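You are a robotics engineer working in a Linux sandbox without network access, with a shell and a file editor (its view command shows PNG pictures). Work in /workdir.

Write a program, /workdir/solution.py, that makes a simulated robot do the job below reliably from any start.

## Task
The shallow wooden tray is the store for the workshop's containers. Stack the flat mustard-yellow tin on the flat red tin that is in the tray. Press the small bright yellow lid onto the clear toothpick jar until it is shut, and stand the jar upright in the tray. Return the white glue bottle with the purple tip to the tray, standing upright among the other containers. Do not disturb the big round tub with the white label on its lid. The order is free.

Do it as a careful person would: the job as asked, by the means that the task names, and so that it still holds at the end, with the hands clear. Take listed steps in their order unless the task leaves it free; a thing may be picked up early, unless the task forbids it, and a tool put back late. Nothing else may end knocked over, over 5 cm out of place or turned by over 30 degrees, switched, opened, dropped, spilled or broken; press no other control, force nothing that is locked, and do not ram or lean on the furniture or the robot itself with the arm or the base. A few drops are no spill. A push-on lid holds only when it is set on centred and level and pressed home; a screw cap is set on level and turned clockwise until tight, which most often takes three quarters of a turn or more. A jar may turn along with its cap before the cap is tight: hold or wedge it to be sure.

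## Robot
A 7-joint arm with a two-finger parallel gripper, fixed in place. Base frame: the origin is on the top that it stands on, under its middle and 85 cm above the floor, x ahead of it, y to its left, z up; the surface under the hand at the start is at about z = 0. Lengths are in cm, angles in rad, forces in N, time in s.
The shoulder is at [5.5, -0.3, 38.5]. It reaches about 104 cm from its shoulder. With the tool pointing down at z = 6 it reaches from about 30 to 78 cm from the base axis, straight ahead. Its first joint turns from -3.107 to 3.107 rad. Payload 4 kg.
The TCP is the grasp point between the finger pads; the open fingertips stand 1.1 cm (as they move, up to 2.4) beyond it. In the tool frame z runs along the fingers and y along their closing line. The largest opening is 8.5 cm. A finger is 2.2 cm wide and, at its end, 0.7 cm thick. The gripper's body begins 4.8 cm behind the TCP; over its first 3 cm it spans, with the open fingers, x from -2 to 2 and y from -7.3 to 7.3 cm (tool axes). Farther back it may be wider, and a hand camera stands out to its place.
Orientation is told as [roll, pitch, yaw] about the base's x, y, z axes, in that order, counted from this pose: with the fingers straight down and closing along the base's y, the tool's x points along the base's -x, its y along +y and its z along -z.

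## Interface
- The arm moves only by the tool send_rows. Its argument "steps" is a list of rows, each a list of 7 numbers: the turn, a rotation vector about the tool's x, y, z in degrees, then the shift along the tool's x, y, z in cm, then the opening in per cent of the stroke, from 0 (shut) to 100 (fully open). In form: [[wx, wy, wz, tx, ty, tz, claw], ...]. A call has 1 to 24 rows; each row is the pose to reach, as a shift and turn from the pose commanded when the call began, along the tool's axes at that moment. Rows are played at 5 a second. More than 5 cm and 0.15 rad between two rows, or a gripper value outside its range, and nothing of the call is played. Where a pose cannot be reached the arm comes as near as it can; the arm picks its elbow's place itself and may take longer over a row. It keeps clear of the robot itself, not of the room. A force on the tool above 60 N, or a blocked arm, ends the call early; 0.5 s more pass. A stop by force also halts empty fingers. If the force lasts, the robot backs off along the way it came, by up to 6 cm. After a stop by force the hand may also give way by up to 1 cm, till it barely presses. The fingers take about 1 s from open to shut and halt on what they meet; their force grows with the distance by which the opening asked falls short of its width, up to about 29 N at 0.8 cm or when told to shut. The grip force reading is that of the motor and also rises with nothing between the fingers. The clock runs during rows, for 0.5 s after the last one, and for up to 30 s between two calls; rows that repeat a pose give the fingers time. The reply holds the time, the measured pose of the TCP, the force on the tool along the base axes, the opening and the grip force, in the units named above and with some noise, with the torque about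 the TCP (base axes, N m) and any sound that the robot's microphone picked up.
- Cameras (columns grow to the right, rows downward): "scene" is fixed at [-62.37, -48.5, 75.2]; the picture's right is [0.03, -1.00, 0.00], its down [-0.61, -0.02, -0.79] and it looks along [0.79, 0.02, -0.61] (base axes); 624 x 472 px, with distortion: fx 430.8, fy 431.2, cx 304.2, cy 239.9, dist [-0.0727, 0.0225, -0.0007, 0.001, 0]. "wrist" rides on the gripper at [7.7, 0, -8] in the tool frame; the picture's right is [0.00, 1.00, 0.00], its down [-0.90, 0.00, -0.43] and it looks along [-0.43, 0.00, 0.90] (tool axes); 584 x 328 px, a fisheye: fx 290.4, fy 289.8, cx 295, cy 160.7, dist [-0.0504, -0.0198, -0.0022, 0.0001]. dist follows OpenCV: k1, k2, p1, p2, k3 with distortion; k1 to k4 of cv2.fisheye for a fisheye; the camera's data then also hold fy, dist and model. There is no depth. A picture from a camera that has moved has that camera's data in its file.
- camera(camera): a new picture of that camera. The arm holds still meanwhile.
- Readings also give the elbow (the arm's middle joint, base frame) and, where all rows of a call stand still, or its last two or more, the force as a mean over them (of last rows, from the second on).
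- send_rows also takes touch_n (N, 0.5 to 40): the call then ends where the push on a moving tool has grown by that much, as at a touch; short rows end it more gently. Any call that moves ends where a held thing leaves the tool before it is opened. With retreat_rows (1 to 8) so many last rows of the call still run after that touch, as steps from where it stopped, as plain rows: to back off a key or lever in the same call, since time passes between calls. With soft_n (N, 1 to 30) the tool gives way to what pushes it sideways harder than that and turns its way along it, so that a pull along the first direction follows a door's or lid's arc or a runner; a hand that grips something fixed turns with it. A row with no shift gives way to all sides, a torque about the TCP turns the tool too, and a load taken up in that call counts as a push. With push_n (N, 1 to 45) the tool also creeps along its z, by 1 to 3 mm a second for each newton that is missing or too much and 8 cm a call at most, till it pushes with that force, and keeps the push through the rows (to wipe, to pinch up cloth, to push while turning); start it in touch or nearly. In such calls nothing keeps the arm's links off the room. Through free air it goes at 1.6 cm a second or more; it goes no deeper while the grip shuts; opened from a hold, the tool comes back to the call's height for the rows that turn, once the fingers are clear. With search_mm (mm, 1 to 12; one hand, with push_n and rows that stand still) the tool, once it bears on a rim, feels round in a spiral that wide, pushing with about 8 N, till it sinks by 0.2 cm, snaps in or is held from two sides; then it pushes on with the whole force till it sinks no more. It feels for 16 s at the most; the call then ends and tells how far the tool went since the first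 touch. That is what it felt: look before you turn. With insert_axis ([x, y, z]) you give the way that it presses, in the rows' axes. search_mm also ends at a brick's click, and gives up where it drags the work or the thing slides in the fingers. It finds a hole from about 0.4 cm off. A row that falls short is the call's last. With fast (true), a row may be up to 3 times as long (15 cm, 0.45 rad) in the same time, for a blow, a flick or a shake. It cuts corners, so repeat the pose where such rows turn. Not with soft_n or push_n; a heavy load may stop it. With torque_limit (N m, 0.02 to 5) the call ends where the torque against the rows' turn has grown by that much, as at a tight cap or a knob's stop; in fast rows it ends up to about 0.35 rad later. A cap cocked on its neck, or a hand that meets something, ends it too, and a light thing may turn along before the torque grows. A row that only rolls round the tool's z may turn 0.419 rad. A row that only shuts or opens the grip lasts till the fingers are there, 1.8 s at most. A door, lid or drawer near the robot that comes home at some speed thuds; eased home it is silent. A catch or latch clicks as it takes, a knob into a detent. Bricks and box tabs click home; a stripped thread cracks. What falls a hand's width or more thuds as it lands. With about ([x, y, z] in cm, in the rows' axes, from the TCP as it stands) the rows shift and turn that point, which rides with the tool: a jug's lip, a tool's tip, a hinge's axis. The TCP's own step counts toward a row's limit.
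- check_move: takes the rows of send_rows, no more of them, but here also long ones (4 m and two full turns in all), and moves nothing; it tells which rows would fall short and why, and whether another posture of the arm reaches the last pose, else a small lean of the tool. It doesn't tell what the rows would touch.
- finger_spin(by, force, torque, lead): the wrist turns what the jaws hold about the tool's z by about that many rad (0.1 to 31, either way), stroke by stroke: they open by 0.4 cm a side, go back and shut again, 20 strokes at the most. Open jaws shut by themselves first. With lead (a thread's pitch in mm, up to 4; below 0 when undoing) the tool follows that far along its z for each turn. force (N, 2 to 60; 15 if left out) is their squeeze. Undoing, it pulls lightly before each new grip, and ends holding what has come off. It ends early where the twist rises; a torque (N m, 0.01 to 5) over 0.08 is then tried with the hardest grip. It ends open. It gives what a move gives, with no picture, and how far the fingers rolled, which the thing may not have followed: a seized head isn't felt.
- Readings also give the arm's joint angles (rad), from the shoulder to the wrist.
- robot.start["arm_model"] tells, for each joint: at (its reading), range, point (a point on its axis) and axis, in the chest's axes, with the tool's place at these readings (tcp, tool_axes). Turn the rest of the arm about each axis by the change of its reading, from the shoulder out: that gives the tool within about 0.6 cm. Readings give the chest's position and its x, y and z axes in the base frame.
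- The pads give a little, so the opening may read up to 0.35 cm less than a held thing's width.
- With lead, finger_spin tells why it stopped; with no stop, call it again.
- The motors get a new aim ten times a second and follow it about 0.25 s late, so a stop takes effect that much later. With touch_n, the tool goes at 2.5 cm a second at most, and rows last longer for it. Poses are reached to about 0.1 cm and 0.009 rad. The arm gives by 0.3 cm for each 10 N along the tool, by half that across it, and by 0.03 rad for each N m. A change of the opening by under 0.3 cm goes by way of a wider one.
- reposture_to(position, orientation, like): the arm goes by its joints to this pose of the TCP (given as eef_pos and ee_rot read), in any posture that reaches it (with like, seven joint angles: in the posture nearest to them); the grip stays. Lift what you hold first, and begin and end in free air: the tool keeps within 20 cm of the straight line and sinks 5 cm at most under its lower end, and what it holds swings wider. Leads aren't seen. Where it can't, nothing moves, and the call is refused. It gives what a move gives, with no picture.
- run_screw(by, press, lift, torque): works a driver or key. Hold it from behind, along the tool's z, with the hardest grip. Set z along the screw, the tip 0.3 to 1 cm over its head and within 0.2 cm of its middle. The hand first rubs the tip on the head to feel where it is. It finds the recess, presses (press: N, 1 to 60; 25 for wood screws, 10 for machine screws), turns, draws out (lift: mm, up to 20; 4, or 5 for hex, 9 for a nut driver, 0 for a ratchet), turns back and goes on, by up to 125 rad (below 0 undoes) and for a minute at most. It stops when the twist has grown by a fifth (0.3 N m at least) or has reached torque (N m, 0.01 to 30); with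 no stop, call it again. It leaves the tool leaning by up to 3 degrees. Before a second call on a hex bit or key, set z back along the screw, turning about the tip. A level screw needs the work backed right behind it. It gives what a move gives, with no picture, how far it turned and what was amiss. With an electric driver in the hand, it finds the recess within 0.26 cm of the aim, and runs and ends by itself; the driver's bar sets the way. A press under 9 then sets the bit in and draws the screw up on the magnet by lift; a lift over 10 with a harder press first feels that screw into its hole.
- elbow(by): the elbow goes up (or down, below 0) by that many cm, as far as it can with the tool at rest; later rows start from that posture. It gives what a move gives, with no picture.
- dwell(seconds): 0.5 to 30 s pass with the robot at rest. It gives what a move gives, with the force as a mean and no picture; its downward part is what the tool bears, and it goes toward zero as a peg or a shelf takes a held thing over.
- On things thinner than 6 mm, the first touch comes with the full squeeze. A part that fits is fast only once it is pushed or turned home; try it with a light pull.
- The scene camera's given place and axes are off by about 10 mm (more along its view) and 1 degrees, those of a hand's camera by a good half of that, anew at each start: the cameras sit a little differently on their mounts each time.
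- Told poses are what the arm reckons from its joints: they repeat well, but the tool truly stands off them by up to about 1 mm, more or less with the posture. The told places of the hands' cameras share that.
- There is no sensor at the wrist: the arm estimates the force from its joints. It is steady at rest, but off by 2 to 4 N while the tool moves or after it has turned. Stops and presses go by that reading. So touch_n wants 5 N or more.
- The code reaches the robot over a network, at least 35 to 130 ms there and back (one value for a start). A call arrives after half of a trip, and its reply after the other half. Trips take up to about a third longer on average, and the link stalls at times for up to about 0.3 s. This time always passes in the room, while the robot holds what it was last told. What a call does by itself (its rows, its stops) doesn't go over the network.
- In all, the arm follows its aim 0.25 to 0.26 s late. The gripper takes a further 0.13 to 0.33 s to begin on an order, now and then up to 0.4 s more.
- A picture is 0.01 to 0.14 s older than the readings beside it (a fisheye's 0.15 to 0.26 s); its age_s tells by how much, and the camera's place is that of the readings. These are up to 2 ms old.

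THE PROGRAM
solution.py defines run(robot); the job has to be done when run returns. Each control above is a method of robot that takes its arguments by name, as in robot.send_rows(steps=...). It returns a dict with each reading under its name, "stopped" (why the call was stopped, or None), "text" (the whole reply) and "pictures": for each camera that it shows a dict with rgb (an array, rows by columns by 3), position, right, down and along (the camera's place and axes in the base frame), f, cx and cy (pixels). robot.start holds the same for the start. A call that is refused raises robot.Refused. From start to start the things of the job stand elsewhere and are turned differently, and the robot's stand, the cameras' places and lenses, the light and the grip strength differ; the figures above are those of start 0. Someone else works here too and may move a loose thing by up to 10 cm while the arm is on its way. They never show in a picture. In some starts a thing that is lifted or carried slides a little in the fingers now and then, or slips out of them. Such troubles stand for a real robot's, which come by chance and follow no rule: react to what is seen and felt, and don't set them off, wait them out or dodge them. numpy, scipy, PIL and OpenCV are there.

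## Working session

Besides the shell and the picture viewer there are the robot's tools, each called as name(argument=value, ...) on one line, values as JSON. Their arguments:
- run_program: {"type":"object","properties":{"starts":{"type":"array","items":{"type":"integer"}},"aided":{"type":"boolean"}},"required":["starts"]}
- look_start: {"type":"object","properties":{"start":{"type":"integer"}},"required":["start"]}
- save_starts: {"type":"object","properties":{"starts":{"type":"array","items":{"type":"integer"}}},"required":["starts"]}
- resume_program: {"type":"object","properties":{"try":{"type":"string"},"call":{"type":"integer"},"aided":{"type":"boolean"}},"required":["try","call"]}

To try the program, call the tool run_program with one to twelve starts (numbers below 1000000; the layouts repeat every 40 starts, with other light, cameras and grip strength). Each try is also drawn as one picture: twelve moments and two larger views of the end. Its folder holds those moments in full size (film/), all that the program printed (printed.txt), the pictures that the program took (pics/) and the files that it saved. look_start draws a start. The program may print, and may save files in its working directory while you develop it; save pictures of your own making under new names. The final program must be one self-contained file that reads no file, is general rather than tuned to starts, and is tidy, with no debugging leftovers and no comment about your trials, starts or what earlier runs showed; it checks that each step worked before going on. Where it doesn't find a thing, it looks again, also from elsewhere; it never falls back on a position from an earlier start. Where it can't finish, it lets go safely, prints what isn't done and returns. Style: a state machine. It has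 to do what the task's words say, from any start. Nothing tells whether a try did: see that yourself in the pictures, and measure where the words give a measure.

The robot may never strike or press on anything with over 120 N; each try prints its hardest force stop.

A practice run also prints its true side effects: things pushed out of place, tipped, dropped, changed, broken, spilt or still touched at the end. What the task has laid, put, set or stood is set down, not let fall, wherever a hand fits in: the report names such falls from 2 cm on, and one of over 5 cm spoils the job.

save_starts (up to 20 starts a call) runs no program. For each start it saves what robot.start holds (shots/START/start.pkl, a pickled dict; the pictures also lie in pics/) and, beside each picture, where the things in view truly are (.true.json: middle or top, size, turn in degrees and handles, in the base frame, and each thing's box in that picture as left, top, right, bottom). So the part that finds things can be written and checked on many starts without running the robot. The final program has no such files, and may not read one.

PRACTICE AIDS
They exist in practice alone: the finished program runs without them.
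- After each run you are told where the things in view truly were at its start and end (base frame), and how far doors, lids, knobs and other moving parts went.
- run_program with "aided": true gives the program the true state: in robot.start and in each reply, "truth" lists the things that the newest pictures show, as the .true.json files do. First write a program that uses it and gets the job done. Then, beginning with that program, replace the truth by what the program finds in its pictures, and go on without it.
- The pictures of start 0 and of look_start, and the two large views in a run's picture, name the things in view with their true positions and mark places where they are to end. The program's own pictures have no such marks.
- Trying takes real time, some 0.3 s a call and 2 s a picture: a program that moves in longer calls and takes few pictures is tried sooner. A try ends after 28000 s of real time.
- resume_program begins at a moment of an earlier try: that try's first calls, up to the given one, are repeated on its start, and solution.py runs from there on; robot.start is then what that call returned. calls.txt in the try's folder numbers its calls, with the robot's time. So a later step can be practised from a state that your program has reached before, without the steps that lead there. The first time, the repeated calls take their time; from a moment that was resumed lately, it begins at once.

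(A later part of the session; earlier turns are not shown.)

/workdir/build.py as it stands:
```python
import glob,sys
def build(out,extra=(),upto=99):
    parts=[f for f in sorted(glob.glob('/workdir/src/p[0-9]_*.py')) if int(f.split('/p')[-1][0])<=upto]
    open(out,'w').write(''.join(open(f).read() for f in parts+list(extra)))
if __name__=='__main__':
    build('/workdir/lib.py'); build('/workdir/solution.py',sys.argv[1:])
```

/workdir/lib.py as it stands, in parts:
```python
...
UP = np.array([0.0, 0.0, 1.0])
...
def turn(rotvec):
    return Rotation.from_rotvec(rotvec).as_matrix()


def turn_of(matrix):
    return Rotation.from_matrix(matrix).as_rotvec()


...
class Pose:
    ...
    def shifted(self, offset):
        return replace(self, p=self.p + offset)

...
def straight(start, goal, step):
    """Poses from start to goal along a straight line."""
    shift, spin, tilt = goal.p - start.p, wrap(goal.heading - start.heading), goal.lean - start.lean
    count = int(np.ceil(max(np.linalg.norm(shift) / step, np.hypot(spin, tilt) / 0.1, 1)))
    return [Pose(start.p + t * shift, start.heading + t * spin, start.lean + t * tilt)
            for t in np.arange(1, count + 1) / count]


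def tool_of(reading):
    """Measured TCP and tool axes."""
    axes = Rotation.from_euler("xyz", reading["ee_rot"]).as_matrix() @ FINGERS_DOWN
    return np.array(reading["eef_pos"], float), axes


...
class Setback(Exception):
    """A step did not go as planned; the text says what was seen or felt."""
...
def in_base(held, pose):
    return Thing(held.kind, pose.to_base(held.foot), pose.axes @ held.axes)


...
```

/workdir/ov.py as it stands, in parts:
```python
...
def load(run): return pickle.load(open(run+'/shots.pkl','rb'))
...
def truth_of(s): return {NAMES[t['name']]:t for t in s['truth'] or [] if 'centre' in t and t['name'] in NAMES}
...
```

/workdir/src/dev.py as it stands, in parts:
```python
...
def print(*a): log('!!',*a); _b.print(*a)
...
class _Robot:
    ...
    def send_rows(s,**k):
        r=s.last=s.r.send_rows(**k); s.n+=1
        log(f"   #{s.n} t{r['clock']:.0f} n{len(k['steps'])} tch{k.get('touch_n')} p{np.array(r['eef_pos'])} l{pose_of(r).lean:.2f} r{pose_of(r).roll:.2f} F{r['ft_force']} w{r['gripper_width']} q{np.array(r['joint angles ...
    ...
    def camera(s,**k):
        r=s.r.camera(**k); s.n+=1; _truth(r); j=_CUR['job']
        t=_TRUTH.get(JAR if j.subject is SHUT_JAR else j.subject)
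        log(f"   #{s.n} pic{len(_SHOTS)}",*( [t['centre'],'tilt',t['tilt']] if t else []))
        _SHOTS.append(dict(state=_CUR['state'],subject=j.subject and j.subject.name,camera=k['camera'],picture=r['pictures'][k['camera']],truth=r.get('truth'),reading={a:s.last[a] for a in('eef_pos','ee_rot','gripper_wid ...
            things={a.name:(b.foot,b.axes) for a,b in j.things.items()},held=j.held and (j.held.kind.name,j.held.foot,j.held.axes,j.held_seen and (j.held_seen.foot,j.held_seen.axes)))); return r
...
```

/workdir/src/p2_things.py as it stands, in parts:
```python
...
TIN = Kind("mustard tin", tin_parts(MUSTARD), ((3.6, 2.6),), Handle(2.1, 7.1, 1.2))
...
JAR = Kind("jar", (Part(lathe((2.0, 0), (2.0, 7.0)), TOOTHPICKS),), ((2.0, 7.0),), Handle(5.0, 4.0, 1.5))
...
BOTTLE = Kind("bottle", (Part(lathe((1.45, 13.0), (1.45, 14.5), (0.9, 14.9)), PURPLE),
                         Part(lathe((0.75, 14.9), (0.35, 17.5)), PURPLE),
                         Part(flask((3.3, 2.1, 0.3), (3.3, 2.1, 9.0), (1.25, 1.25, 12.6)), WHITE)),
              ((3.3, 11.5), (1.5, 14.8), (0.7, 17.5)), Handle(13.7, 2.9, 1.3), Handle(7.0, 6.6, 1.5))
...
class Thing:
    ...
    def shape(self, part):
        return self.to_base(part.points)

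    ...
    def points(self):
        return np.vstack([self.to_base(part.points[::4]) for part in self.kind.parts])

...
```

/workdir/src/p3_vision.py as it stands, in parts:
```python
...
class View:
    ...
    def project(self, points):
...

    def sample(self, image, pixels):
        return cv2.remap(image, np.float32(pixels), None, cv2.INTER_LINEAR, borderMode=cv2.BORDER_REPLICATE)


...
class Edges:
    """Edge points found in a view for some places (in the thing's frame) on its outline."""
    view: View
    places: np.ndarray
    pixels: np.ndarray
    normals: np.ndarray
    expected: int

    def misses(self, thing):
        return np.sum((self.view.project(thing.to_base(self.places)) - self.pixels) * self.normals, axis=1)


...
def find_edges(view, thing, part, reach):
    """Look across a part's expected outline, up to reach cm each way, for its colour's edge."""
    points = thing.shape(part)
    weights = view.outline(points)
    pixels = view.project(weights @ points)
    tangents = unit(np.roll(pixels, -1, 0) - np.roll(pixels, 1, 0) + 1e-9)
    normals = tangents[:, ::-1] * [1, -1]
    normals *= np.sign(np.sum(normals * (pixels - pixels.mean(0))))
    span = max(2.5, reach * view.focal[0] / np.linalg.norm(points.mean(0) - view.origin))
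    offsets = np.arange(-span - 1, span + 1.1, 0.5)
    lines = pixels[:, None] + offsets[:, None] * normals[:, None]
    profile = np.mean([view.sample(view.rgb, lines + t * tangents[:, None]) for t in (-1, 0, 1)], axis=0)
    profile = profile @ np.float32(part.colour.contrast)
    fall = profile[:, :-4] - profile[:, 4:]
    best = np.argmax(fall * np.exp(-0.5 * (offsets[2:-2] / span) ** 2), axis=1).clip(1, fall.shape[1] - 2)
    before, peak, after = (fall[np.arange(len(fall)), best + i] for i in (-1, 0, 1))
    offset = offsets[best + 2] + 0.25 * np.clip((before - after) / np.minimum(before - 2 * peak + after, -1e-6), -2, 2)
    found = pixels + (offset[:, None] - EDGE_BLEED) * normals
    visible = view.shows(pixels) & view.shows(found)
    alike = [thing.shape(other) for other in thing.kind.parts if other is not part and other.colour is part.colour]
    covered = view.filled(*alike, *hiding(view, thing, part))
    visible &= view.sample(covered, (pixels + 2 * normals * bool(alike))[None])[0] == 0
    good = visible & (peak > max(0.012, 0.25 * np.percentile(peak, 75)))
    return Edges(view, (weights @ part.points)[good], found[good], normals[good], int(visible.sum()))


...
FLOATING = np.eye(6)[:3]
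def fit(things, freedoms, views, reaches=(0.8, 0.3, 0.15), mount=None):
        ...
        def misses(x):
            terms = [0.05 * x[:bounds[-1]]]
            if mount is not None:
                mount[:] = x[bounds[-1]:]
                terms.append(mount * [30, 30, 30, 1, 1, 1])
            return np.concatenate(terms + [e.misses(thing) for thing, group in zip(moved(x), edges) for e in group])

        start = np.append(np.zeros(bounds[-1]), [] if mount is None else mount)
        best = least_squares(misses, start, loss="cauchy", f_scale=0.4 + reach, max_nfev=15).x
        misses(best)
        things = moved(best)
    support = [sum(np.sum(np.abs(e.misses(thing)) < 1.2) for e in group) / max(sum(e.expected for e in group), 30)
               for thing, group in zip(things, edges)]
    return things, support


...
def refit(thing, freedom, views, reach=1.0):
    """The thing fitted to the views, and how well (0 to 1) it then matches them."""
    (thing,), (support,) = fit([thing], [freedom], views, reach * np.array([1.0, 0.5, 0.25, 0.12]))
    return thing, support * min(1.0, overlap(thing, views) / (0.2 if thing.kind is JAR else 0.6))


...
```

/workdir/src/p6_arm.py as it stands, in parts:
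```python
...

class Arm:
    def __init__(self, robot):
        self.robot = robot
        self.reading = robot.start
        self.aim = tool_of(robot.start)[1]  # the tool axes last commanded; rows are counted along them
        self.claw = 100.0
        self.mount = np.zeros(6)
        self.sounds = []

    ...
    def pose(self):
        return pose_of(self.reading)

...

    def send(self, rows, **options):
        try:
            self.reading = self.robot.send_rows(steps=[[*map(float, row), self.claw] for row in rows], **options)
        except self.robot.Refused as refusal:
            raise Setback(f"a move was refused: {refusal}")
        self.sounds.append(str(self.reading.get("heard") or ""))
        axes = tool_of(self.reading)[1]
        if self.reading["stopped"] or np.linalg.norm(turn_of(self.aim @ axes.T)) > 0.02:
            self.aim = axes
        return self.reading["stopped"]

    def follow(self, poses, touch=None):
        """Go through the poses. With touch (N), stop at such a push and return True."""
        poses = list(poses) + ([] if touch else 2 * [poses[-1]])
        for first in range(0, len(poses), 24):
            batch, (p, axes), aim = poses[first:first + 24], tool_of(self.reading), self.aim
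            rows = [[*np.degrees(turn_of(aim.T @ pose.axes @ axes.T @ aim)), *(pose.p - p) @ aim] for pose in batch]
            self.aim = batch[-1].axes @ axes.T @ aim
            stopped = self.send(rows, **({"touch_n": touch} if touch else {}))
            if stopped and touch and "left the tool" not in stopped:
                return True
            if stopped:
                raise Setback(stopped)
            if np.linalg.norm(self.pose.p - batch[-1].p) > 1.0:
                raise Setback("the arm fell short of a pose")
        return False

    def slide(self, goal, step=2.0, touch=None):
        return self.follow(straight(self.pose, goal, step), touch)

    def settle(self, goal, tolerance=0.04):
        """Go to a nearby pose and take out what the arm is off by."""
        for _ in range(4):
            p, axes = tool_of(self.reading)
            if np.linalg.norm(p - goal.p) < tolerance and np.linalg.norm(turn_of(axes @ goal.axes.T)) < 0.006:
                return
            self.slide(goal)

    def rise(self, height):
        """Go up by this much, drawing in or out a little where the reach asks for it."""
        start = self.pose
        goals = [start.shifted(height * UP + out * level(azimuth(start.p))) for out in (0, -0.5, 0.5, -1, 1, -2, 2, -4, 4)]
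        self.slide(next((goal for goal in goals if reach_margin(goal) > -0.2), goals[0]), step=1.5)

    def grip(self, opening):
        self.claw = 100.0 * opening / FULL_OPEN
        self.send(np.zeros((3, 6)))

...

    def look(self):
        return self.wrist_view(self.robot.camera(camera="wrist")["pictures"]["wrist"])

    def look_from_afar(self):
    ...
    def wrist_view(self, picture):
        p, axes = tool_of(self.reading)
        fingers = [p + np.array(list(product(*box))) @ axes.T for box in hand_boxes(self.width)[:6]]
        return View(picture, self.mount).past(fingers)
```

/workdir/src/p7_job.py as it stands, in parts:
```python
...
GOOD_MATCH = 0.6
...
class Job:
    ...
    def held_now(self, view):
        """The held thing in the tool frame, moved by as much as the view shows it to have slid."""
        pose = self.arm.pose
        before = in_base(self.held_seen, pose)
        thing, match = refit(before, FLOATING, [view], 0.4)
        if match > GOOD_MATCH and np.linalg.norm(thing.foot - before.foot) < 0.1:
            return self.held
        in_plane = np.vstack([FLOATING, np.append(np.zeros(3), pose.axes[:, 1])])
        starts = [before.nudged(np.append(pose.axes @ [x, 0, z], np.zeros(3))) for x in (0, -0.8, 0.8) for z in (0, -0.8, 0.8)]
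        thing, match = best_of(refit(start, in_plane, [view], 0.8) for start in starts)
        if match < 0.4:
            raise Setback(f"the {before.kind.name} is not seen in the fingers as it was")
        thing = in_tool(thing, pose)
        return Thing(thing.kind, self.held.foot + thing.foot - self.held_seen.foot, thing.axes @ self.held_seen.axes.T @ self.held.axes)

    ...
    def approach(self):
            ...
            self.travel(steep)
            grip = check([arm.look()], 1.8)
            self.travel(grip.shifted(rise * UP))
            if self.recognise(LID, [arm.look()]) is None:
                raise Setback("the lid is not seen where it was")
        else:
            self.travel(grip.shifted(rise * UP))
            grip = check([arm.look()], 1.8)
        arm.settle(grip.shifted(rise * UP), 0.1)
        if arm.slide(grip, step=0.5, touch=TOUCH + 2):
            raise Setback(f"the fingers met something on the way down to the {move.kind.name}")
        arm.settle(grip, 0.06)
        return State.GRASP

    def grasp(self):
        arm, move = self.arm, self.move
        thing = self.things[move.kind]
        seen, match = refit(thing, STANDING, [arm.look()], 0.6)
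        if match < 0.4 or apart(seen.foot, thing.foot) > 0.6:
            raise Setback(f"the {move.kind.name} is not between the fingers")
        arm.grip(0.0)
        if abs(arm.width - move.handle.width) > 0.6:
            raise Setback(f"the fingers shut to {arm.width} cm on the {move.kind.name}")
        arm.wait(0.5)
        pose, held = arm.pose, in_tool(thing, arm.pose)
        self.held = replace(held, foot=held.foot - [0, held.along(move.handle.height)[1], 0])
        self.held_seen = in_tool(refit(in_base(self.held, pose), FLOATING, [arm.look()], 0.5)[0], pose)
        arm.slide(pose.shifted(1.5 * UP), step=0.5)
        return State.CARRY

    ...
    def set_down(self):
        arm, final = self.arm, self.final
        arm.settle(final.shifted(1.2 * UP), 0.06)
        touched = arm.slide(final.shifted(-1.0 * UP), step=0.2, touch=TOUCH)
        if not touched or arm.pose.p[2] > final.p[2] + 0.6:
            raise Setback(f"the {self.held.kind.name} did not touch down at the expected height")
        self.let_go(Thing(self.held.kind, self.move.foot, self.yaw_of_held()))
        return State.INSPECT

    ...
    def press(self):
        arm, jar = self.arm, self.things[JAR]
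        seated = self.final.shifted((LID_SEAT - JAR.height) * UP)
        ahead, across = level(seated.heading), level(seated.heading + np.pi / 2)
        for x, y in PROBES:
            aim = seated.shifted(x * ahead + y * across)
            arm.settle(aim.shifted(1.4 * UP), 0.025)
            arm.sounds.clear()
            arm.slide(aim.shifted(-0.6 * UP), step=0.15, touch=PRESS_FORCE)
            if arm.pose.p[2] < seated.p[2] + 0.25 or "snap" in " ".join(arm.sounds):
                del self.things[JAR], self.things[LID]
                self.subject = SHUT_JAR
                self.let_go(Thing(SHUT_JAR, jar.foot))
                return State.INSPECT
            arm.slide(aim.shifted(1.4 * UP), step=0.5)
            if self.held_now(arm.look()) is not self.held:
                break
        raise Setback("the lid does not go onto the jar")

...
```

View /workdir/v/sheet.png

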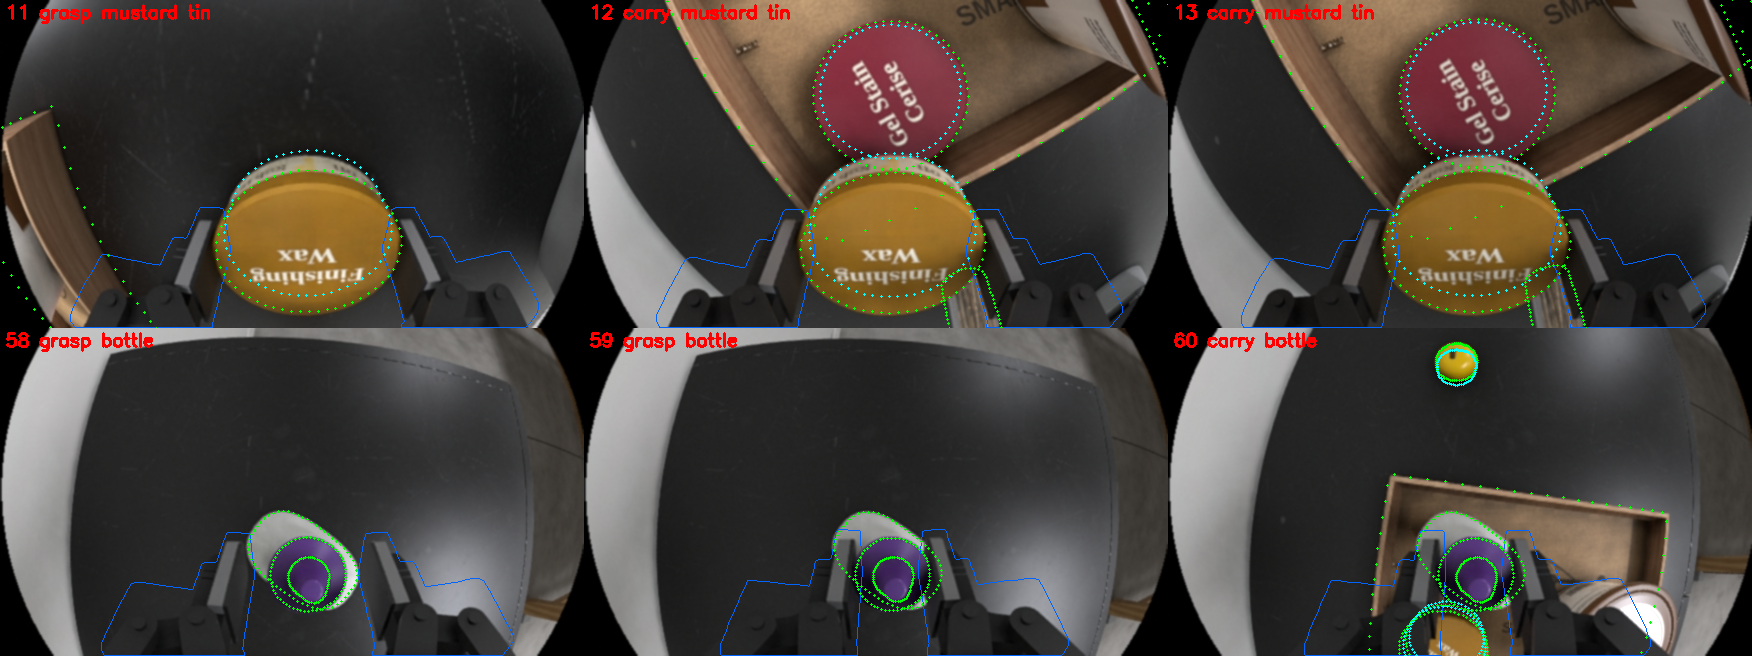

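```bash
cd /workdir && python - <<'E'
s=open('src/p6_arm.py').read()
s=s.replace("""        self.aim = tool_of(robot.start)[1]  # the tool axes last commanded; rows are counted along them
""","""        self.aim, self.aim_axes = tool_of(robot.start)  # the pose last commanded; rows count from it
        self.doubt = 0.0                                # variance of self.aim
""")
a=s.index('    def send('); b=s.index('    def rise(')
s=s[:a]+'''    def send(self, rows, **options):
        try:
            self.reading = self.robot.send_rows(steps=[[*map(float, row), self.claw] for row in rows], **options)
        except self.robot.Refused as refusal:
            raise Setback(f"a move was refused: {refusal}")
        self.sounds += str(self.reading.get("heard") or "")
        if np.any(rows) or self.reading["stopped"]:
            self.track(np.asarray(rows[-1]))
        return self.reading["stopped"]

    def track(self, row):
        """Reckon the commanded pose from the last row and from the pose reached, which scatters round it."""
        aim, aim_axes = self.aim + self.aim_axes @ row[3:], self.aim_axes @ turn(np.radians(row[:3]))
        p, axes = tool_of(self.reading)
        off, twist = p - aim, turn_of(axes @ aim_axes.T)
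        lost = self.reading["stopped"] or np.linalg.norm(off) > 0.3 or np.linalg.norm(twist) > 0.02
        self.doubt += 1.0 if lost else 1e-4 + (0.003 * np.linalg.norm(row[3:])) ** 2
        gain = self.doubt / (self.doubt + SCATTER ** 2)
        self.aim, self.aim_axes = aim + gain * off, turn(gain * twist) @ aim_axes
        self.doubt = 1.0 if lost else self.doubt * (1 - gain)

    def follow(self, poses, touch=None):
        """Go through the poses. With touch (N), stop at such a push and return True."""
        poses = list(poses) + ([] if touch else 2 * [poses[-1]])
        for first in range(0, len(poses), 24):
            batch = poses[first:first + 24]
            rows = [[*np.degrees(turn_of(self.aim_axes.T @ pose.axes)), *(pose.p - self.aim) @ self.aim_axes] for pose in batch]
            stopped = self.send(rows, **({"touch_n": touch} if touch else {}))
            if stopped and touch and "left the tool" not in stopped:
                return True
            if stopped:
                raise Setback(stopped)
            if np.linalg.norm(self.pose.p - batch[-1].p) > 1.0:
                raise Setback("the arm fell short of a pose")
        return False

    def slide(self, goal, step=2.0, touch=None):
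        return self.follow(straight(self.pose, goal, step), touch)

'''+s[b:]
s=s.replace("        self.sounds = []",'        self.sounds = ""')
s=s.replace("class Arm:","SCATTER = 0.035  # how far a move ends from its aim, along each axis\n\n\nclass Arm:")
s=s.replace('''    def look(self):
        return self.wrist_view(self.robot.camera(camera="wrist")["pictures"]["wrist"])
''','''    def look(self):
        return self.wrist_view(self.robot.camera(camera="wrist")["pictures"]["wrist"])
''')
open('src/p6_arm.py','w').write(s)

s=open('src/p3_vision.py').read()
s=s.replace('''    def sample(self, image''','''    def whole(self):
        """This view with nothing left out."""
        view = copy(self)
        view.blocked = np.zeros_like(self.blocked)
        return view

    def sample(self, image''')
s=s.replace('''    expected: int

''','''    expected: int
    slack: float  # pixels by which an edge may lie off the outline and still be on it

''')
s=s.replace("    span = max(2.5, reach * view.focal[0] / np.linalg.norm(points.mean(0) - view.origin))","    scale = view.focal[0] / np.linalg.norm(points.mean(0) - view.origin)\n    span = max(2.5, reach * scale)")
s=s.replace("normals[good], int(visible.sum()))","normals[good], int(visible.sum()), max(1.2, 0.08 * scale))")
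s=s.replace("np.abs(e.misses(thing)) < 1.2","np.abs(e.misses(thing)) < e.slack")
open('src/p3_vision.py','w').write(s)

s=open('src/p7_job.py').read()
s=s.replace("""        pose = self.arm.pose
        before = in_base(self.held_seen, pose)
        thing, match = refit(before, FLOATING, [view], 0.4)
        if match > GOOD_MATCH and np.linalg.norm(thing.foot - before.foot) < 0.1:
""","""        pose, view = self.arm.pose, view.whole()
        before = in_base(self.held_seen, pose)
        thing, match = refit(before, FLOATING, [view], 0.4)
        drift = np.subtract(*[view.project(each.shape(each.kind.parts[0])) for each in (thing, before)])
        if match > 0.45 and np.linalg.norm(drift, axis=1).mean() < 2.5:
""")
s=s.replace("FLOATING, [arm.look()], 0.5)","FLOATING, [arm.look().whole()], 0.5)")
s=s.replace("        arm.settle(grip.shifted(rise * UP), 0.1)\n","        arm.slide(grip.shifted(rise * UP))\n")
s=s.replace("        arm.settle(grip, 0.06)\n","")
s=s.replace("        arm.settle(final.shifted(1.2 * UP), 0.06)\n","")
s=s.replace("""            arm.settle(aim.shifted(1.4 * UP), 0.025)
            arm.sounds.clear()
""","""            arm.slide(aim.shifted(1.4 * UP))
            arm.sounds = ""
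""").replace('"snap" in " ".join(arm.sounds)','"snap" in arm.sounds')
open('src/p7_job.py','w').write(s)
E
python build.py src/dev.py
```

```text
(no output)
```

run_program(starts=[2,5,13], aided=true)

```text
start 2: the program ran to its end; ended at 192 s after 113 calls; force stops 0; side effects: none; picture: runs/010_start2/film.png
truly, at the start (base frame, cm): wax tin middle [0.0, -28.0, 1.2], turned -90.0 degrees; stain tin middle [14.0, -45.5, 1.6], turned -90.0 degrees; toothpick jar middle [16.0, -28.0, 3.5], turned -90.0 degrees; parts tray top [7.0, -50.0, 0.4], turned -90.0 degrees; glue bottle middle [12.3, -87.9, 8.8], turned 147.0 degrees; wood filler tub middle [0.5, -47.5, 4.8], turned -90.0 degrees; lid middle [0.5, -47.5, 9.2], turned -90.0 degrees; stain tin lid middle [14.0, -45.5, 2.5], turned -90.0 degrees; parts tray middle [7.0, -50.0, 2.0], turned -90.0 degrees; toothpick jar lid middle [17.0, -73.0, 1.4], turned -90.0 degrees; wax tin lid middle [0.0, -28.0, 2.2], turned -90.0 degrees
truly, at the end (base frame, cm): wax tin middle [14.1, -45.6, 4.2], turned -27.0 degrees; stain tin middle [14.0, -45.5, 1.6], turned -90.0 degrees; toothpick jar middle [7.1, -55.1, 3.9], turned -9.0 degrees; parts tray top [7.0, -50.0, 0.4], turned -90.0 degrees; glue bottle middle [13.9, -54.4, 9.1], turned 142.0 degrees; wood filler tub middle [0.5, -47.5, 4.8], turned -90.0 degrees; toothpick jar lid middle [7.1, -55.1, 7.9], turned 3.0 degrees; lid middle [0.5, -47.5, 9.2], turned -90.0 degrees; wax tin lid middle [14.1, -45.6, 5.1], turned -27.0 degrees; stain tin lid middle [14.0, -45.5, 2.5], turned -90.0 degrees; parts tray middle [7.0, -50.0, 2.0], turned -90.0 degrees
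The mustard tin has slid by 0.1 cm in the fingers.
The shut jar has slid by 0.1 cm in the fingers.

start 5: the program ran to its end; ended at 189 s after 112 calls; force stops 0; side effects: none; picture: runs/010_start5/film.png
truly, at the start (base frame, cm): wax tin middle [19.8, -19.8, 1.2], turned -45.0 degrees; stain tin middle [42.1, -22.3, 1.6], turned -45.0 degrees; toothpick jar middle [31.1, -8.5, 3.5], turned -45.0 degrees; parts tray top [40.3, -30.4, 0.4], turned -45.0 degrees; glue bottle middle [39.5, -50.8, 8.8], turned 29.0 degrees; wood filler tub middle [34.0, -33.2, 4.8], turned -45.0 degrees; lid middle [34.0, -33.2, 9.2], turned -45.0 degrees; wax tin lid middle [19.8, -19.8, 2.2], turned -45.0 degrees; parts tray middle [40.3, -30.4, 2.0], turned -45.0 degrees
truly, at the end (base frame, cm): wax tin middle [41.9, -22.3, 4.2], turned -20.0 degrees; stain tin middle [42.1, -22.3, 1.6], turned -45.0 degrees; toothpick jar middle [43.3, -34.8, 3.9], turned 24.0 degrees; parts tray top [40.3, -30.4, 0.4], turned -45.0 degrees; glue bottle middle [47.8, -31.5, 9.1], turned 60.0 degrees; wood filler tub middle [34.0, -33.2, 4.8], turned -45.0 degrees; toothpick jar lid middle [43.3, -34.8, 7.9], turned 41.0 degrees; lid middle [34.0, -33.2, 9.2], turned -45.0 degrees; wax tin lid middle [41.9, -22.3, 5.1], turned -20.0 degrees; stain tin lid middle [42.1, -22.3, 2.5], turned -45.0 degrees; parts tray middle [40.3, -30.4, 2.0], turned -45.0 degrees
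truly, parts that move: left low cupboard door turns from 0 (shut) to 108 (open) degrees: 0 at the start, 0 to 0 on the way, 0 at the end
The shut jar has slid by 0.2 cm in the fingers.
The bottle has slid by 1.1 cm in the fingers.

start 13: the program ran to its end; ended at 195 s after 118 calls; force stops 0; side effects: none; picture: runs/010_start13/film.png
truly, at the start (base frame, cm): wax tin middle [16.3, -23.3, 1.2], turned -45.0 degrees; stain tin middle [38.5, -25.8, 1.6], turned -45.0 degrees; toothpick jar middle [27.6, -12.0, 3.5], turned -45.0 degrees; parts tray top [36.8, -33.9, 0.4], turned -45.0 degrees; glue bottle middle [35.5, -57.3, 8.8], turned 143.0 degrees; wood filler tub middle [30.4, -36.8, 4.8], turned -45.0 degrees; stain tin lid middle [38.5, -25.8, 2.5], turned -45.0 degrees; toothpick middle [27.2, -10.9, 3.5], turned 18.0 degrees; toothpick middle [27.5, -13.3, 3.5], turned -45.0 degrees; toothpick middle [26.7, -11.8, 3.6], turned 159.0 degrees; toothpick middle [26.9, -13.1, 3.5], turned -168.0 degrees; lid middle [30.4, -36.8, 9.2], turned -45.0 degrees; parts tray middle [36.8, -33.9, 2.0], turned -45.0 degrees
truly, at the end (base frame, cm): wax tin middle [38.6, -26.0, 4.2], turned 33.0 degrees; stain tin middle [38.5, -25.8, 1.6], turned -45.0 degrees; toothpick jar middle [40.0, -38.0, 3.9], turned 17.0 degrees; parts tray top [36.8, -33.9, 0.4], turned -45.0 degrees; glue bottle middle [44.4, -32.6, 9.1], turned 176.0 degrees; wood filler tub middle [30.4, -36.8, 4.8], turned -45.0 degrees; toothpick jar lid middle [40.0, -38.0, 7.9], turned 29.0 degrees; lid middle [30.4, -36.8, 9.2], turned -45.0 degrees; wax tin lid middle [38.6, -26.0, 5.1], turned 33.0 degrees; stain tin lid middle [38.5, -25.8, 2.5], turned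 -45.0 degrees; parts tray middle [36.8, -33.9, 2.0], turned -45.0 degrees
truly, parts that move: left low cupboard door turns from 0 (shut) to 108 (open) degrees: 0 at the start, 0 to 0 on the way, 0 at the end
The mustard tin has slid by 0.2 cm in the fingers.
The shut jar has slid by 0.1 cm in the fingers.
The bottle has slid by 0.3 cm in the fingers.
```

View /workdir/runs/010_start5/film.png

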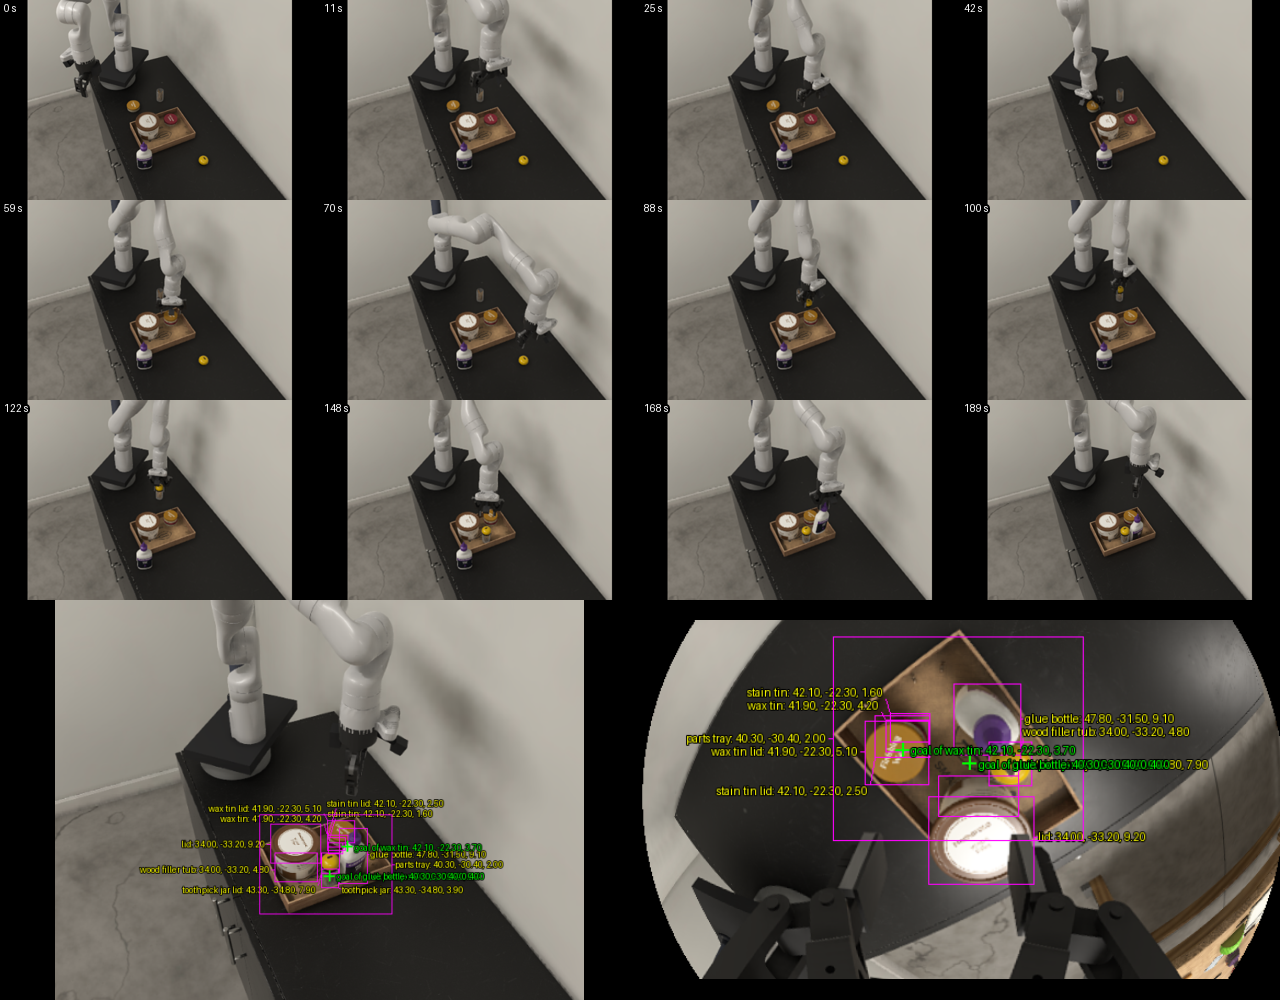

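```bash
cd /workdir && sed 's/ q\[[^]]*\]//' runs/010_start5/log.txt | cut -c1-170 | sed -n '22,175p'
```

```text
   #16 t33 n3 tchNone p[ 42.15 -21.62  15.4 ] l0.01 r-1.41 F[-0.2, 4.6, 2.6] w8.51  
   #17 t36 n12 tchNone p[ 19.35 -19.69  16.91] l0.00 r-0.70 F[-1.5, 3.6, 1.0] w8.51  
   #18 pic8 [19.8, -19.8, 1.2] tilt 0
      rec mustard tin 1 (array([ 19.64, -19.82,   0.  ]), 0.0, 1.0)
   #19 t38 n7 tchNone p[ 19.61 -19.84   5.27] l-0.10 r-0.71 F[-1.5, 3.9, 1.5] w8.51  
   #20 pic9 [19.8, -19.8, 1.2] tilt 0
      rec mustard tin 1 (array([ 19.66, -19.76,   0.  ]), 0.0, 0.98)
   #21 t40 n3 tchNone p[ 19.62 -19.84   5.29] l-0.10 r-0.71 F[-2.2, 3.4, 1.1] w8.51  
   #22 t42 n6 tch8.0 p[ 19.63 -19.75   2.54] l-0.10 r-0.71 F[-2.2, 0.6, 1.6] w8.51  
  = mustard tin [ 19.66 -19.76   0.  ] tilt0.00 err[-0.14  0.04]
GRASP mustard tin
   #23 pic10 [19.8, -19.8, 1.2] tilt 0
   #24 t44 n3 tchNone p[ 19.66 -19.8    2.57] l-0.10 r-0.71 F[-1.4, 1.8, 1.5] w7.16  
   #26 pic11 [19.7, -19.8, 1.2] tilt 0
   #27 t47 n6 tchNone p[ 19.68 -19.79   4.05] l-0.10 r-0.71 F[-0.5, 1.4, -3.0] w7.16  
CARRY mustard tin
   #28 t51 n18 tchNone p[ 40.6  -18.11   8.39] l-0.10 r-0.77 F[-1.2, 2.3, -0.3] w7.16  
   #29 pic12 [40.6, -18.0, 7.0] tilt 0
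      rec red tin 1 (array([ 41.92, -22.32,   0.4 ]), 0.0, 1.0)
   #30 t53 n7 tchNone p[ 41.87 -22.36   6.79] l-0.10 r-0.70 F[-0.7, 1.2, -1.6] w7.16  
  = red tin [ 41.92 -22.32   0.4 ] tilt0.00 err[-0.18 -0.02]
SET_DOWN mustard tin
   #31 t56 n12 tch6.0 p[ 41.9  -22.34   5.53] l-0.10 r-0.70 F[-0.6, -0.7, 1.4] w7.16  stopped in row 9: the force on the tool changed by as much as was asked; the command
   #32 t57 n3 tchNone p[ 41.9  -22.34   5.53] l-0.10 r-0.70 F[-0.5, -1.5, 1.2] w8.51  
   #33 t59 n4 tchNone p[ 41.86 -22.35   8.29] l-0.10 r-0.69 F[0.0, -0.1, 2.0] w8.51  
INSPECT mustard tin
   #34 t61 n7 tchNone p[ 42.   -22.21  19.93] l-0.00 r-0.70 F[-1.2, 1.6, 1.5] w8.51  
   #35 pic13 [41.9, -22.3, 4.2] tilt 0
   #36 t65 n18 tchNone p[ 40.3  -22.06  15.18] l-0.01 r0.42 F[0.7, 0.8, 2.8] w8.51  
   #37 pic14 [41.9, -22.3, 4.2] tilt 0
      rec mustard tin 2 (array([ 41.77, -22.3 ,   3.  ]), 0.0, 1.0)
  = mustard tin [ 41.77 -22.3    3.  ] tilt0.00 err[-0.13 -0.  ]
CHOOSE mustard tin
APPROACH lid
   #38 t67 n3 tchNone p[ 40.31 -22.08  15.2 ] l-0.00 r0.42 F[1.2, 1.0, 2.1] w6.64  
   #39 t70 n14 tchNone p[ 63.71 -39.72  16.78] l0.00 r0.00 F[-1.7, 3.9, 1.6] w6.64  
   #40 pic15 [63.7, -39.6, 1.4] tilt 0
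      rec lid 1 (array([ 63.5 , -39.59,   0.  ]), 0.0, 1.0)
   #41 t72 n6 tchNone p[ 59.36 -36.73   7.73] l-0.00 r0.00 F[-0.7, 1.9, -0.3] w6.64  
   #42 pic16 [63.7, -39.6, 1.4] tilt 0
      rec lid 1 (array([ 63.54, -39.59,   0.  ]), 0.0, 1.0)
   #43 t74 n6 tchNone p[ 63.49 -39.62   5.93] l0.00 r0.00 F[-2.2, 2.6, 2.0] w6.64  
   #44 pic17 [63.7, -39.6, 1.4] tilt 0
      rec lid 1 (array([ 63.49, -39.54,   0.  ]), 0.0, 1.0)
   #45 t76 n3 tchNone p[ 63.54 -39.63   5.95] l-0.00 r0.00 F[-1.7, 3.1, 1.2] w6.64  
   #46 t78 n7 tch8.0 p[ 63.57 -39.55   2.48] l-0.00 r0.00 F[-1.5, -0.7, 1.4] w6.64  
  = lid [ 63.54 -39.59   0.  ] tilt0.00 err[-0.16  0.01]
GRASP lid
   #47 pic18 [63.7, -39.6, 1.4] tilt 0
   #48 t80 n3 tchNone p[ 63.56 -39.56   2.5 ] l0.00 r0.00 F[-1.6, -0.8, 0.9] w4.39  
   #50 pic19 [63.6, -39.6, 1.4] tilt 0
   #51 t83 n5 tchNone p[ 63.6  -39.58   3.99] l0.00 r0.00 F[1.2, -0.7, 0.5] w4.39  
CARRY lid
   #52 t88 n24 tchNone p[ 38.44 -16.93   9.35] l0.01 r-0.00 F[2.1, -1.0, -1.1] w4.39  
   #53 t92 n13 tchNone p[27.47 -7.21 17.56] l-0.00 r-0.01 F[1.7, -2.7, -1.3] w4.39  
   #54 pic20 [27.6, -7.2, 16.4] tilt 0
      rec jar 1 (array([30.96, -8.48,  0.  ]), 0.0, 1.0)
   #55 t94 n8 tchNone p[30.94 -8.49 10.71] l0.00 r0.01 F[-0.2, -3.3, 0.7] w4.39  
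  = jar [30.96 -8.48  0.  ] tilt0.00 err[-0.14  0.02]
PRESS lid
   #56 t95 n3 tchNone p[31.01 -8.48 10.11] l0.00 r0.00 F[-0.6, -1.1, 1.4] w4.39  
   #57 t98 n14 tch14.0 p[31.06 -8.47  8.79] l0.00 r0.00 F[0.2, 0.7, 1.8] w4.39 snap stopped in row 13: the force on the tool changed by as much as was asked; the commande
   #58 t100 n3 tchNone p[31.06 -8.47  8.78] l0.00 r0.00 F[-0.2, 1.0, -0.2] w6.61  
   #59 t102 n5 tchNone p[30.95 -8.49 12.16] l0.00 r0.00 F[0.6, 1.4, -1.0] w6.61  
INSPECT shut jar
   #60 t104 n6 tchNone p[30.96 -8.36 22.85] l0.00 r-0.00 F[0.9, 1.7, -1.1] w6.61  
   #61 pic21 [30.8, -8.4, 3.5] tilt 0
   #62 t108 n18 tchNone p[30.75 -6.91 18.15] l0.00 r-1.15 F[1.8, -0.3, -1.1] w6.61  
   #63 pic22 [30.8, -8.4, 3.5] tilt 0
      rec shut jar 2 (array([30.6 , -8.36,  0.  ]), 0.0, 0.97)
  = shut jar [30.6  -8.36  0.  ] tilt0.00 err[-0.2   0.04]
CHOOSE shut jar
APPROACH shut jar
   #64 t110 n3 tchNone p[30.75 -6.91 18.16] l0.00 r-1.15 F[2.0, -0.5, -0.2] w6.61  
   #65 t111 n5 tchNone p[30.6  -8.25 22.95] l0.00 r-1.05 F[1.9, -1.6, -1.8] w6.61  
   #66 pic23 [30.8, -8.4, 3.5] tilt 0
      rec shut jar 1 (array([30.62, -8.32,  0.  ]), 0.0, 0.84)
   #67 t113 n6 tchNone p[30.62 -8.37 12.17] l0.00 r-1.05 F[1.1, -1.9, 0.7] w6.61  
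   #68 pic24 [30.8, -8.4, 3.5] tilt 0
      rec shut jar 1 (array([30.61, -8.29,  0.  ]), 0.0, 0.94)
   #69 t115 n3 tchNone p[30.6  -8.28 12.19] l0.00 r-1.05 F[0.8, -1.5, 0.2] w6.61  
   #70 t117 n10 tch8.0 p[30.65 -8.31  7.45] l0.00 r-1.05 F[1.6, 1.9, 1.3] w6.61  
  = shut jar [30.61 -8.29  0.  ] tilt0.00 err[-0.19  0.11]
GRASP shut jar
   #71 pic25 [30.8, -8.4, 3.5] tilt 0
   #72 t119 n3 tchNone p[30.66 -8.31  7.46] l0.00 r-1.05 F[0.4, 1.2, -0.4] w4.28  
   #74 pic26 [30.7, -8.4, 3.5] tilt 0
   #75 t122 n6 tchNone p[30.62 -8.29  8.92] l0.00 r-1.05 F[-1.4, 0.9, -3.0] w4.28  
CARRY shut jar
   #76 t128 n24 tchNone p[ 51.18 -21.84  12.68] l0.00 r0.10 F[0.0, 2.7, -2.0] w4.28  
   #77 t132 n15 tchNone p[ 43.6  -34.19   9.14] l0.01 r0.52 F[-0.8, 2.4, -1.2] w4.28  
   #78 pic27 [43.7, -34.2, 5.2] tilt 0
!! The shut jar has slid by 0.2 cm in the fingers.
  =
CARRY shut jar
   #79 t134 n7 tchNone p[ 43.6  -34.35   9.02] l0.01 r0.53 F[-0.1, 0.4, -2.8] w4.28  
   #80 pic28 [43.8, -34.4, 5.1] tilt 1
  =
SET_DOWN shut jar
   #81 t136 n11 tch6.0 p[ 43.65 -34.31   7.85] l0.01 r0.53 F[-1.1, 1.4, 3.5] w4.28  stopped in row 9: the force on the tool changed by as much as was asked; the commanded
   #82 t138 n3 tchNone p[ 43.65 -34.31   7.85] l0.01 r0.53 F[-0.6, 0.4, 2.7] w6.48  
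   #83 t140 n6 tchNone p[ 43.57 -34.31  12.58] l0.01 r0.53 F[1.0, 2.9, -0.4] w6.48  
INSPECT shut jar
   #84 t142 n6 tchNone p[ 43.56 -34.15  23.34] l-0.00 r0.52 F[-0.3, 2.0, 1.0] w6.48  
   #85 pic29 [43.8, -34.4, 3.9] tilt 0
   #86 t146 n18 tchNone p[ 43.11 -32.62  18.58] l-0.00 r-0.59 F[2.5, 0.4, 1.7] w6.48  
   #87 pic30 [43.8, -34.4, 3.9] tilt 0
      rec shut jar 2 (array([ 43.63, -34.34,   0.4 ]), 0.0, 0.78)
  = shut jar [ 43.63 -34.34   0.4 ] tilt0.00 err[-0.17  0.06]
CHOOSE shut jar
APPROACH bottle
   #88 t148 n3 tchNone p[ 43.12 -32.62  18.59] l0.00 r-0.59 F[2.5, 0.0, 1.1] w5.08  
   #89 t151 n11 tchNone p[ 39.37 -50.86  28.89] l0.00 r-0.52 F[0.1, 0.4, 0.2] w5.08  
   #90 pic31 [39.5, -50.8, 8.8] tilt 0
      rec bottle 1 (array([ 39.31, -50.6 ,  -0.  ]), 0.0, 0.73)
   #91 t153 n6 tchNone p[ 39.33 -50.6   21.11] l0.00 r-0.53 F[-0.7, 0.1, 2.3] w5.08  
   #92 pic32 [39.5, -50.8, 8.8] tilt 0
      rec bottle 1 (array([ 39.3 , -50.51,   0.  ]), 0.0, 0.58)
   #93 t154 n3 tchNone p[ 39.31 -50.49  21.18] l0.00 r-0.53 F[0.8, 0.1, 0.7] w5.08  
   #94 t158 n13 tch8.0 p[ 39.35 -50.49  14.79] l0.00 r-0.52 F[-0.1, -0.2, 0.5] w5.08  
  = bottle [ 39.3  -50.51   0.  ] tilt0.00 err[-0.2   0.29]
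GRASP bottle
   #95 pic33 [39.5, -50.8, 8.8] tilt 0
   #96 t160 n3 tchNone p[ 39.33 -50.47  14.82] l0.00 r-0.52 F[1.3, 0.7, 0.3] w2.92  
   #98 pic34 [39.4, -50.8, 8.8] tilt 0
   #99 t163 n5 tchNone p[ 39.31 -50.44  16.4 ] l0.00 r-0.52 F[0.3, 1.1, -3.3] w2.92  
CARRY bottle
   #100 t168 n24 tchNone p[ 50.08 -31.71  25.02] l0.00 r-0.36 F[-0.4, -0.2, -2.9] w3.04  
   #101 t170 n8 tchNone p[ 47.48 -28.44  16.42] l-0.00 r-0.35 F[0.6, 0.2, -1.5] w3.04  
   #102 pic35 [47.3, -29.3, 9.4] tilt 7
!! The bottle has slid by 1.1 cm in the fingers.
  =
CARRY bottle
   #103 t174 n12 tchNone p[ 47.15 -28.03  17.41] l0.16 r-0.36 F[0.0, 1.0, -2.3] w3.04  
   #104 pic36 [47.7, -29.7, 10.6] tilt 12
  =
SET_DOWN bottle
   #105 t177 n12 tch6.0 p[ 47.22 -28.08  16.29] l0.16 r-0.36 F[-0.4, 0.3, -2.4] w3.04  stopped in row 9: the force on the tool changed by as much as was asked; the comman
   #106 t178 n3 tchNone p[ 47.23 -28.08  16.29] l0.16 r-0.36 F[0.0, -0.6, -1.1] w5.27  
   #107 t180 n6 tchNone p[ 47.26 -28.01  21.66] l0.16 r-0.36 F[1.6, 1.1, 0.4] w5.27  
INSPECT bottle
   #108 t182 n7 tchNone p[ 47.52 -28.55  29.25] l0.01 r-0.35 F[-1.2, 0.9, -0.4] w5.27  
   #109 pic37 [47.8, -31.5, 9.1] tilt 0
   #110 t186 n18 tchNone p[ 45.88 -28.75  24.54] l-0.00 r0.76 F[-2.3, 0.9, 0.5] w5.27  
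   #111 pic38 [47.8, -31.5, 9.1] tilt 0
      rec bottle 2 (array([ 47.51, -31.51,   0.4 ]), 0.0, 0.77)
  = bottle [ 47.51 -31.51   0.4 ] tilt0.00 err[-0.29 -0.01]
CHOOSE bottle
REVIEW bottle
LEAVE bottle
   #112 t189 n6 tchNone p[ 45.82 -28.73  30.03] l-0.00 r0.76 F[-1.5, 1.0, -2.3] w5.27  
END [] 8.33166935
```

```bash
cd /workdir && python ov.py runs/010_start5 32 34 35 36; ls runs/010_start5/film; python - <<'E'
from ov import *
S=load('runs/010_start5')
for i in (32,33,34,35,36,37):
    print(i,{k.name:(t['centre'],t['yaw'],t['tilt'],t['foot_top_z']) for k,t in truth_of(S[i]).items() if k in (BOTTLE,JAR,TIN)})
E
```

```text
00_0s.png
01_11s.png
02_25s.png
03_42s.png
04_59s.png
05_70s.png
06_88s.png
07_100s.png
08_122s.png
09_148s.png
10_168s.png
11_189s.png
32 {'mustard tin': ([41.9, -22.3, 4.2], -20.0, 0, [3.0, 5.4]), 'jar': ([43.8, -34.4, 3.9], 22.0, 0, [0.4, 7.4]), 'bottle': ([39.5, -50.8, 8.8], 29.0, 0, [0.0, 17.5])}
33 {'mustard tin': ([41.9, -22.3, 4.2], -20.0, 0, [3.0, 5.4]), 'jar': ([43.8, -34.4, 3.9], 22.0, 0, [0.4, 7.4]), 'bottle': ([39.5, -50.8, 8.8], 29.0, 0, [0.0, 17.5])}
34 {'mustard tin': ([41.9, -22.3, 4.2], -20.0, 0, [3.0, 5.4]), 'jar': ([43.8, -34.4, 3.9], 22.0, 0, [0.4, 7.4]), 'bottle': ([39.4, -50.8, 8.8], 29.0, 0, [0.0, 17.5])}
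35 {'mustard tin': ([41.9, -22.3, 4.2], -20.0, 0, [3.0, 5.4]), 'jar': ([43.6, -34.6, 3.9], 22.0, 0, [0.4, 7.4]), 'bottle': ([47.3, -29.3, 9.4], 61.0, 7, [0.3, 18.6])}
36 {'mustard tin': ([41.9, -22.3, 4.2], -20.0, 0, [3.0, 5.4]), 'jar': ([43.5, -34.6, 3.9], 23.0, 0, [0.4, 7.4]), 'bottle': ([47.7, -29.7, 10.6], 60.0, 12, [1.2, 19.9])}
37 {'mustard tin': ([41.9, -22.3, 4.2], -20.0, 0, [3.0, 5.4]), 'jar': ([43.3, -34.8, 3.9], 24.0, 0, [0.4, 7.4]), 'bottle': ([47.8, -31.5, 9.1], 60.0, 0, [0.4, 17.9])}
```

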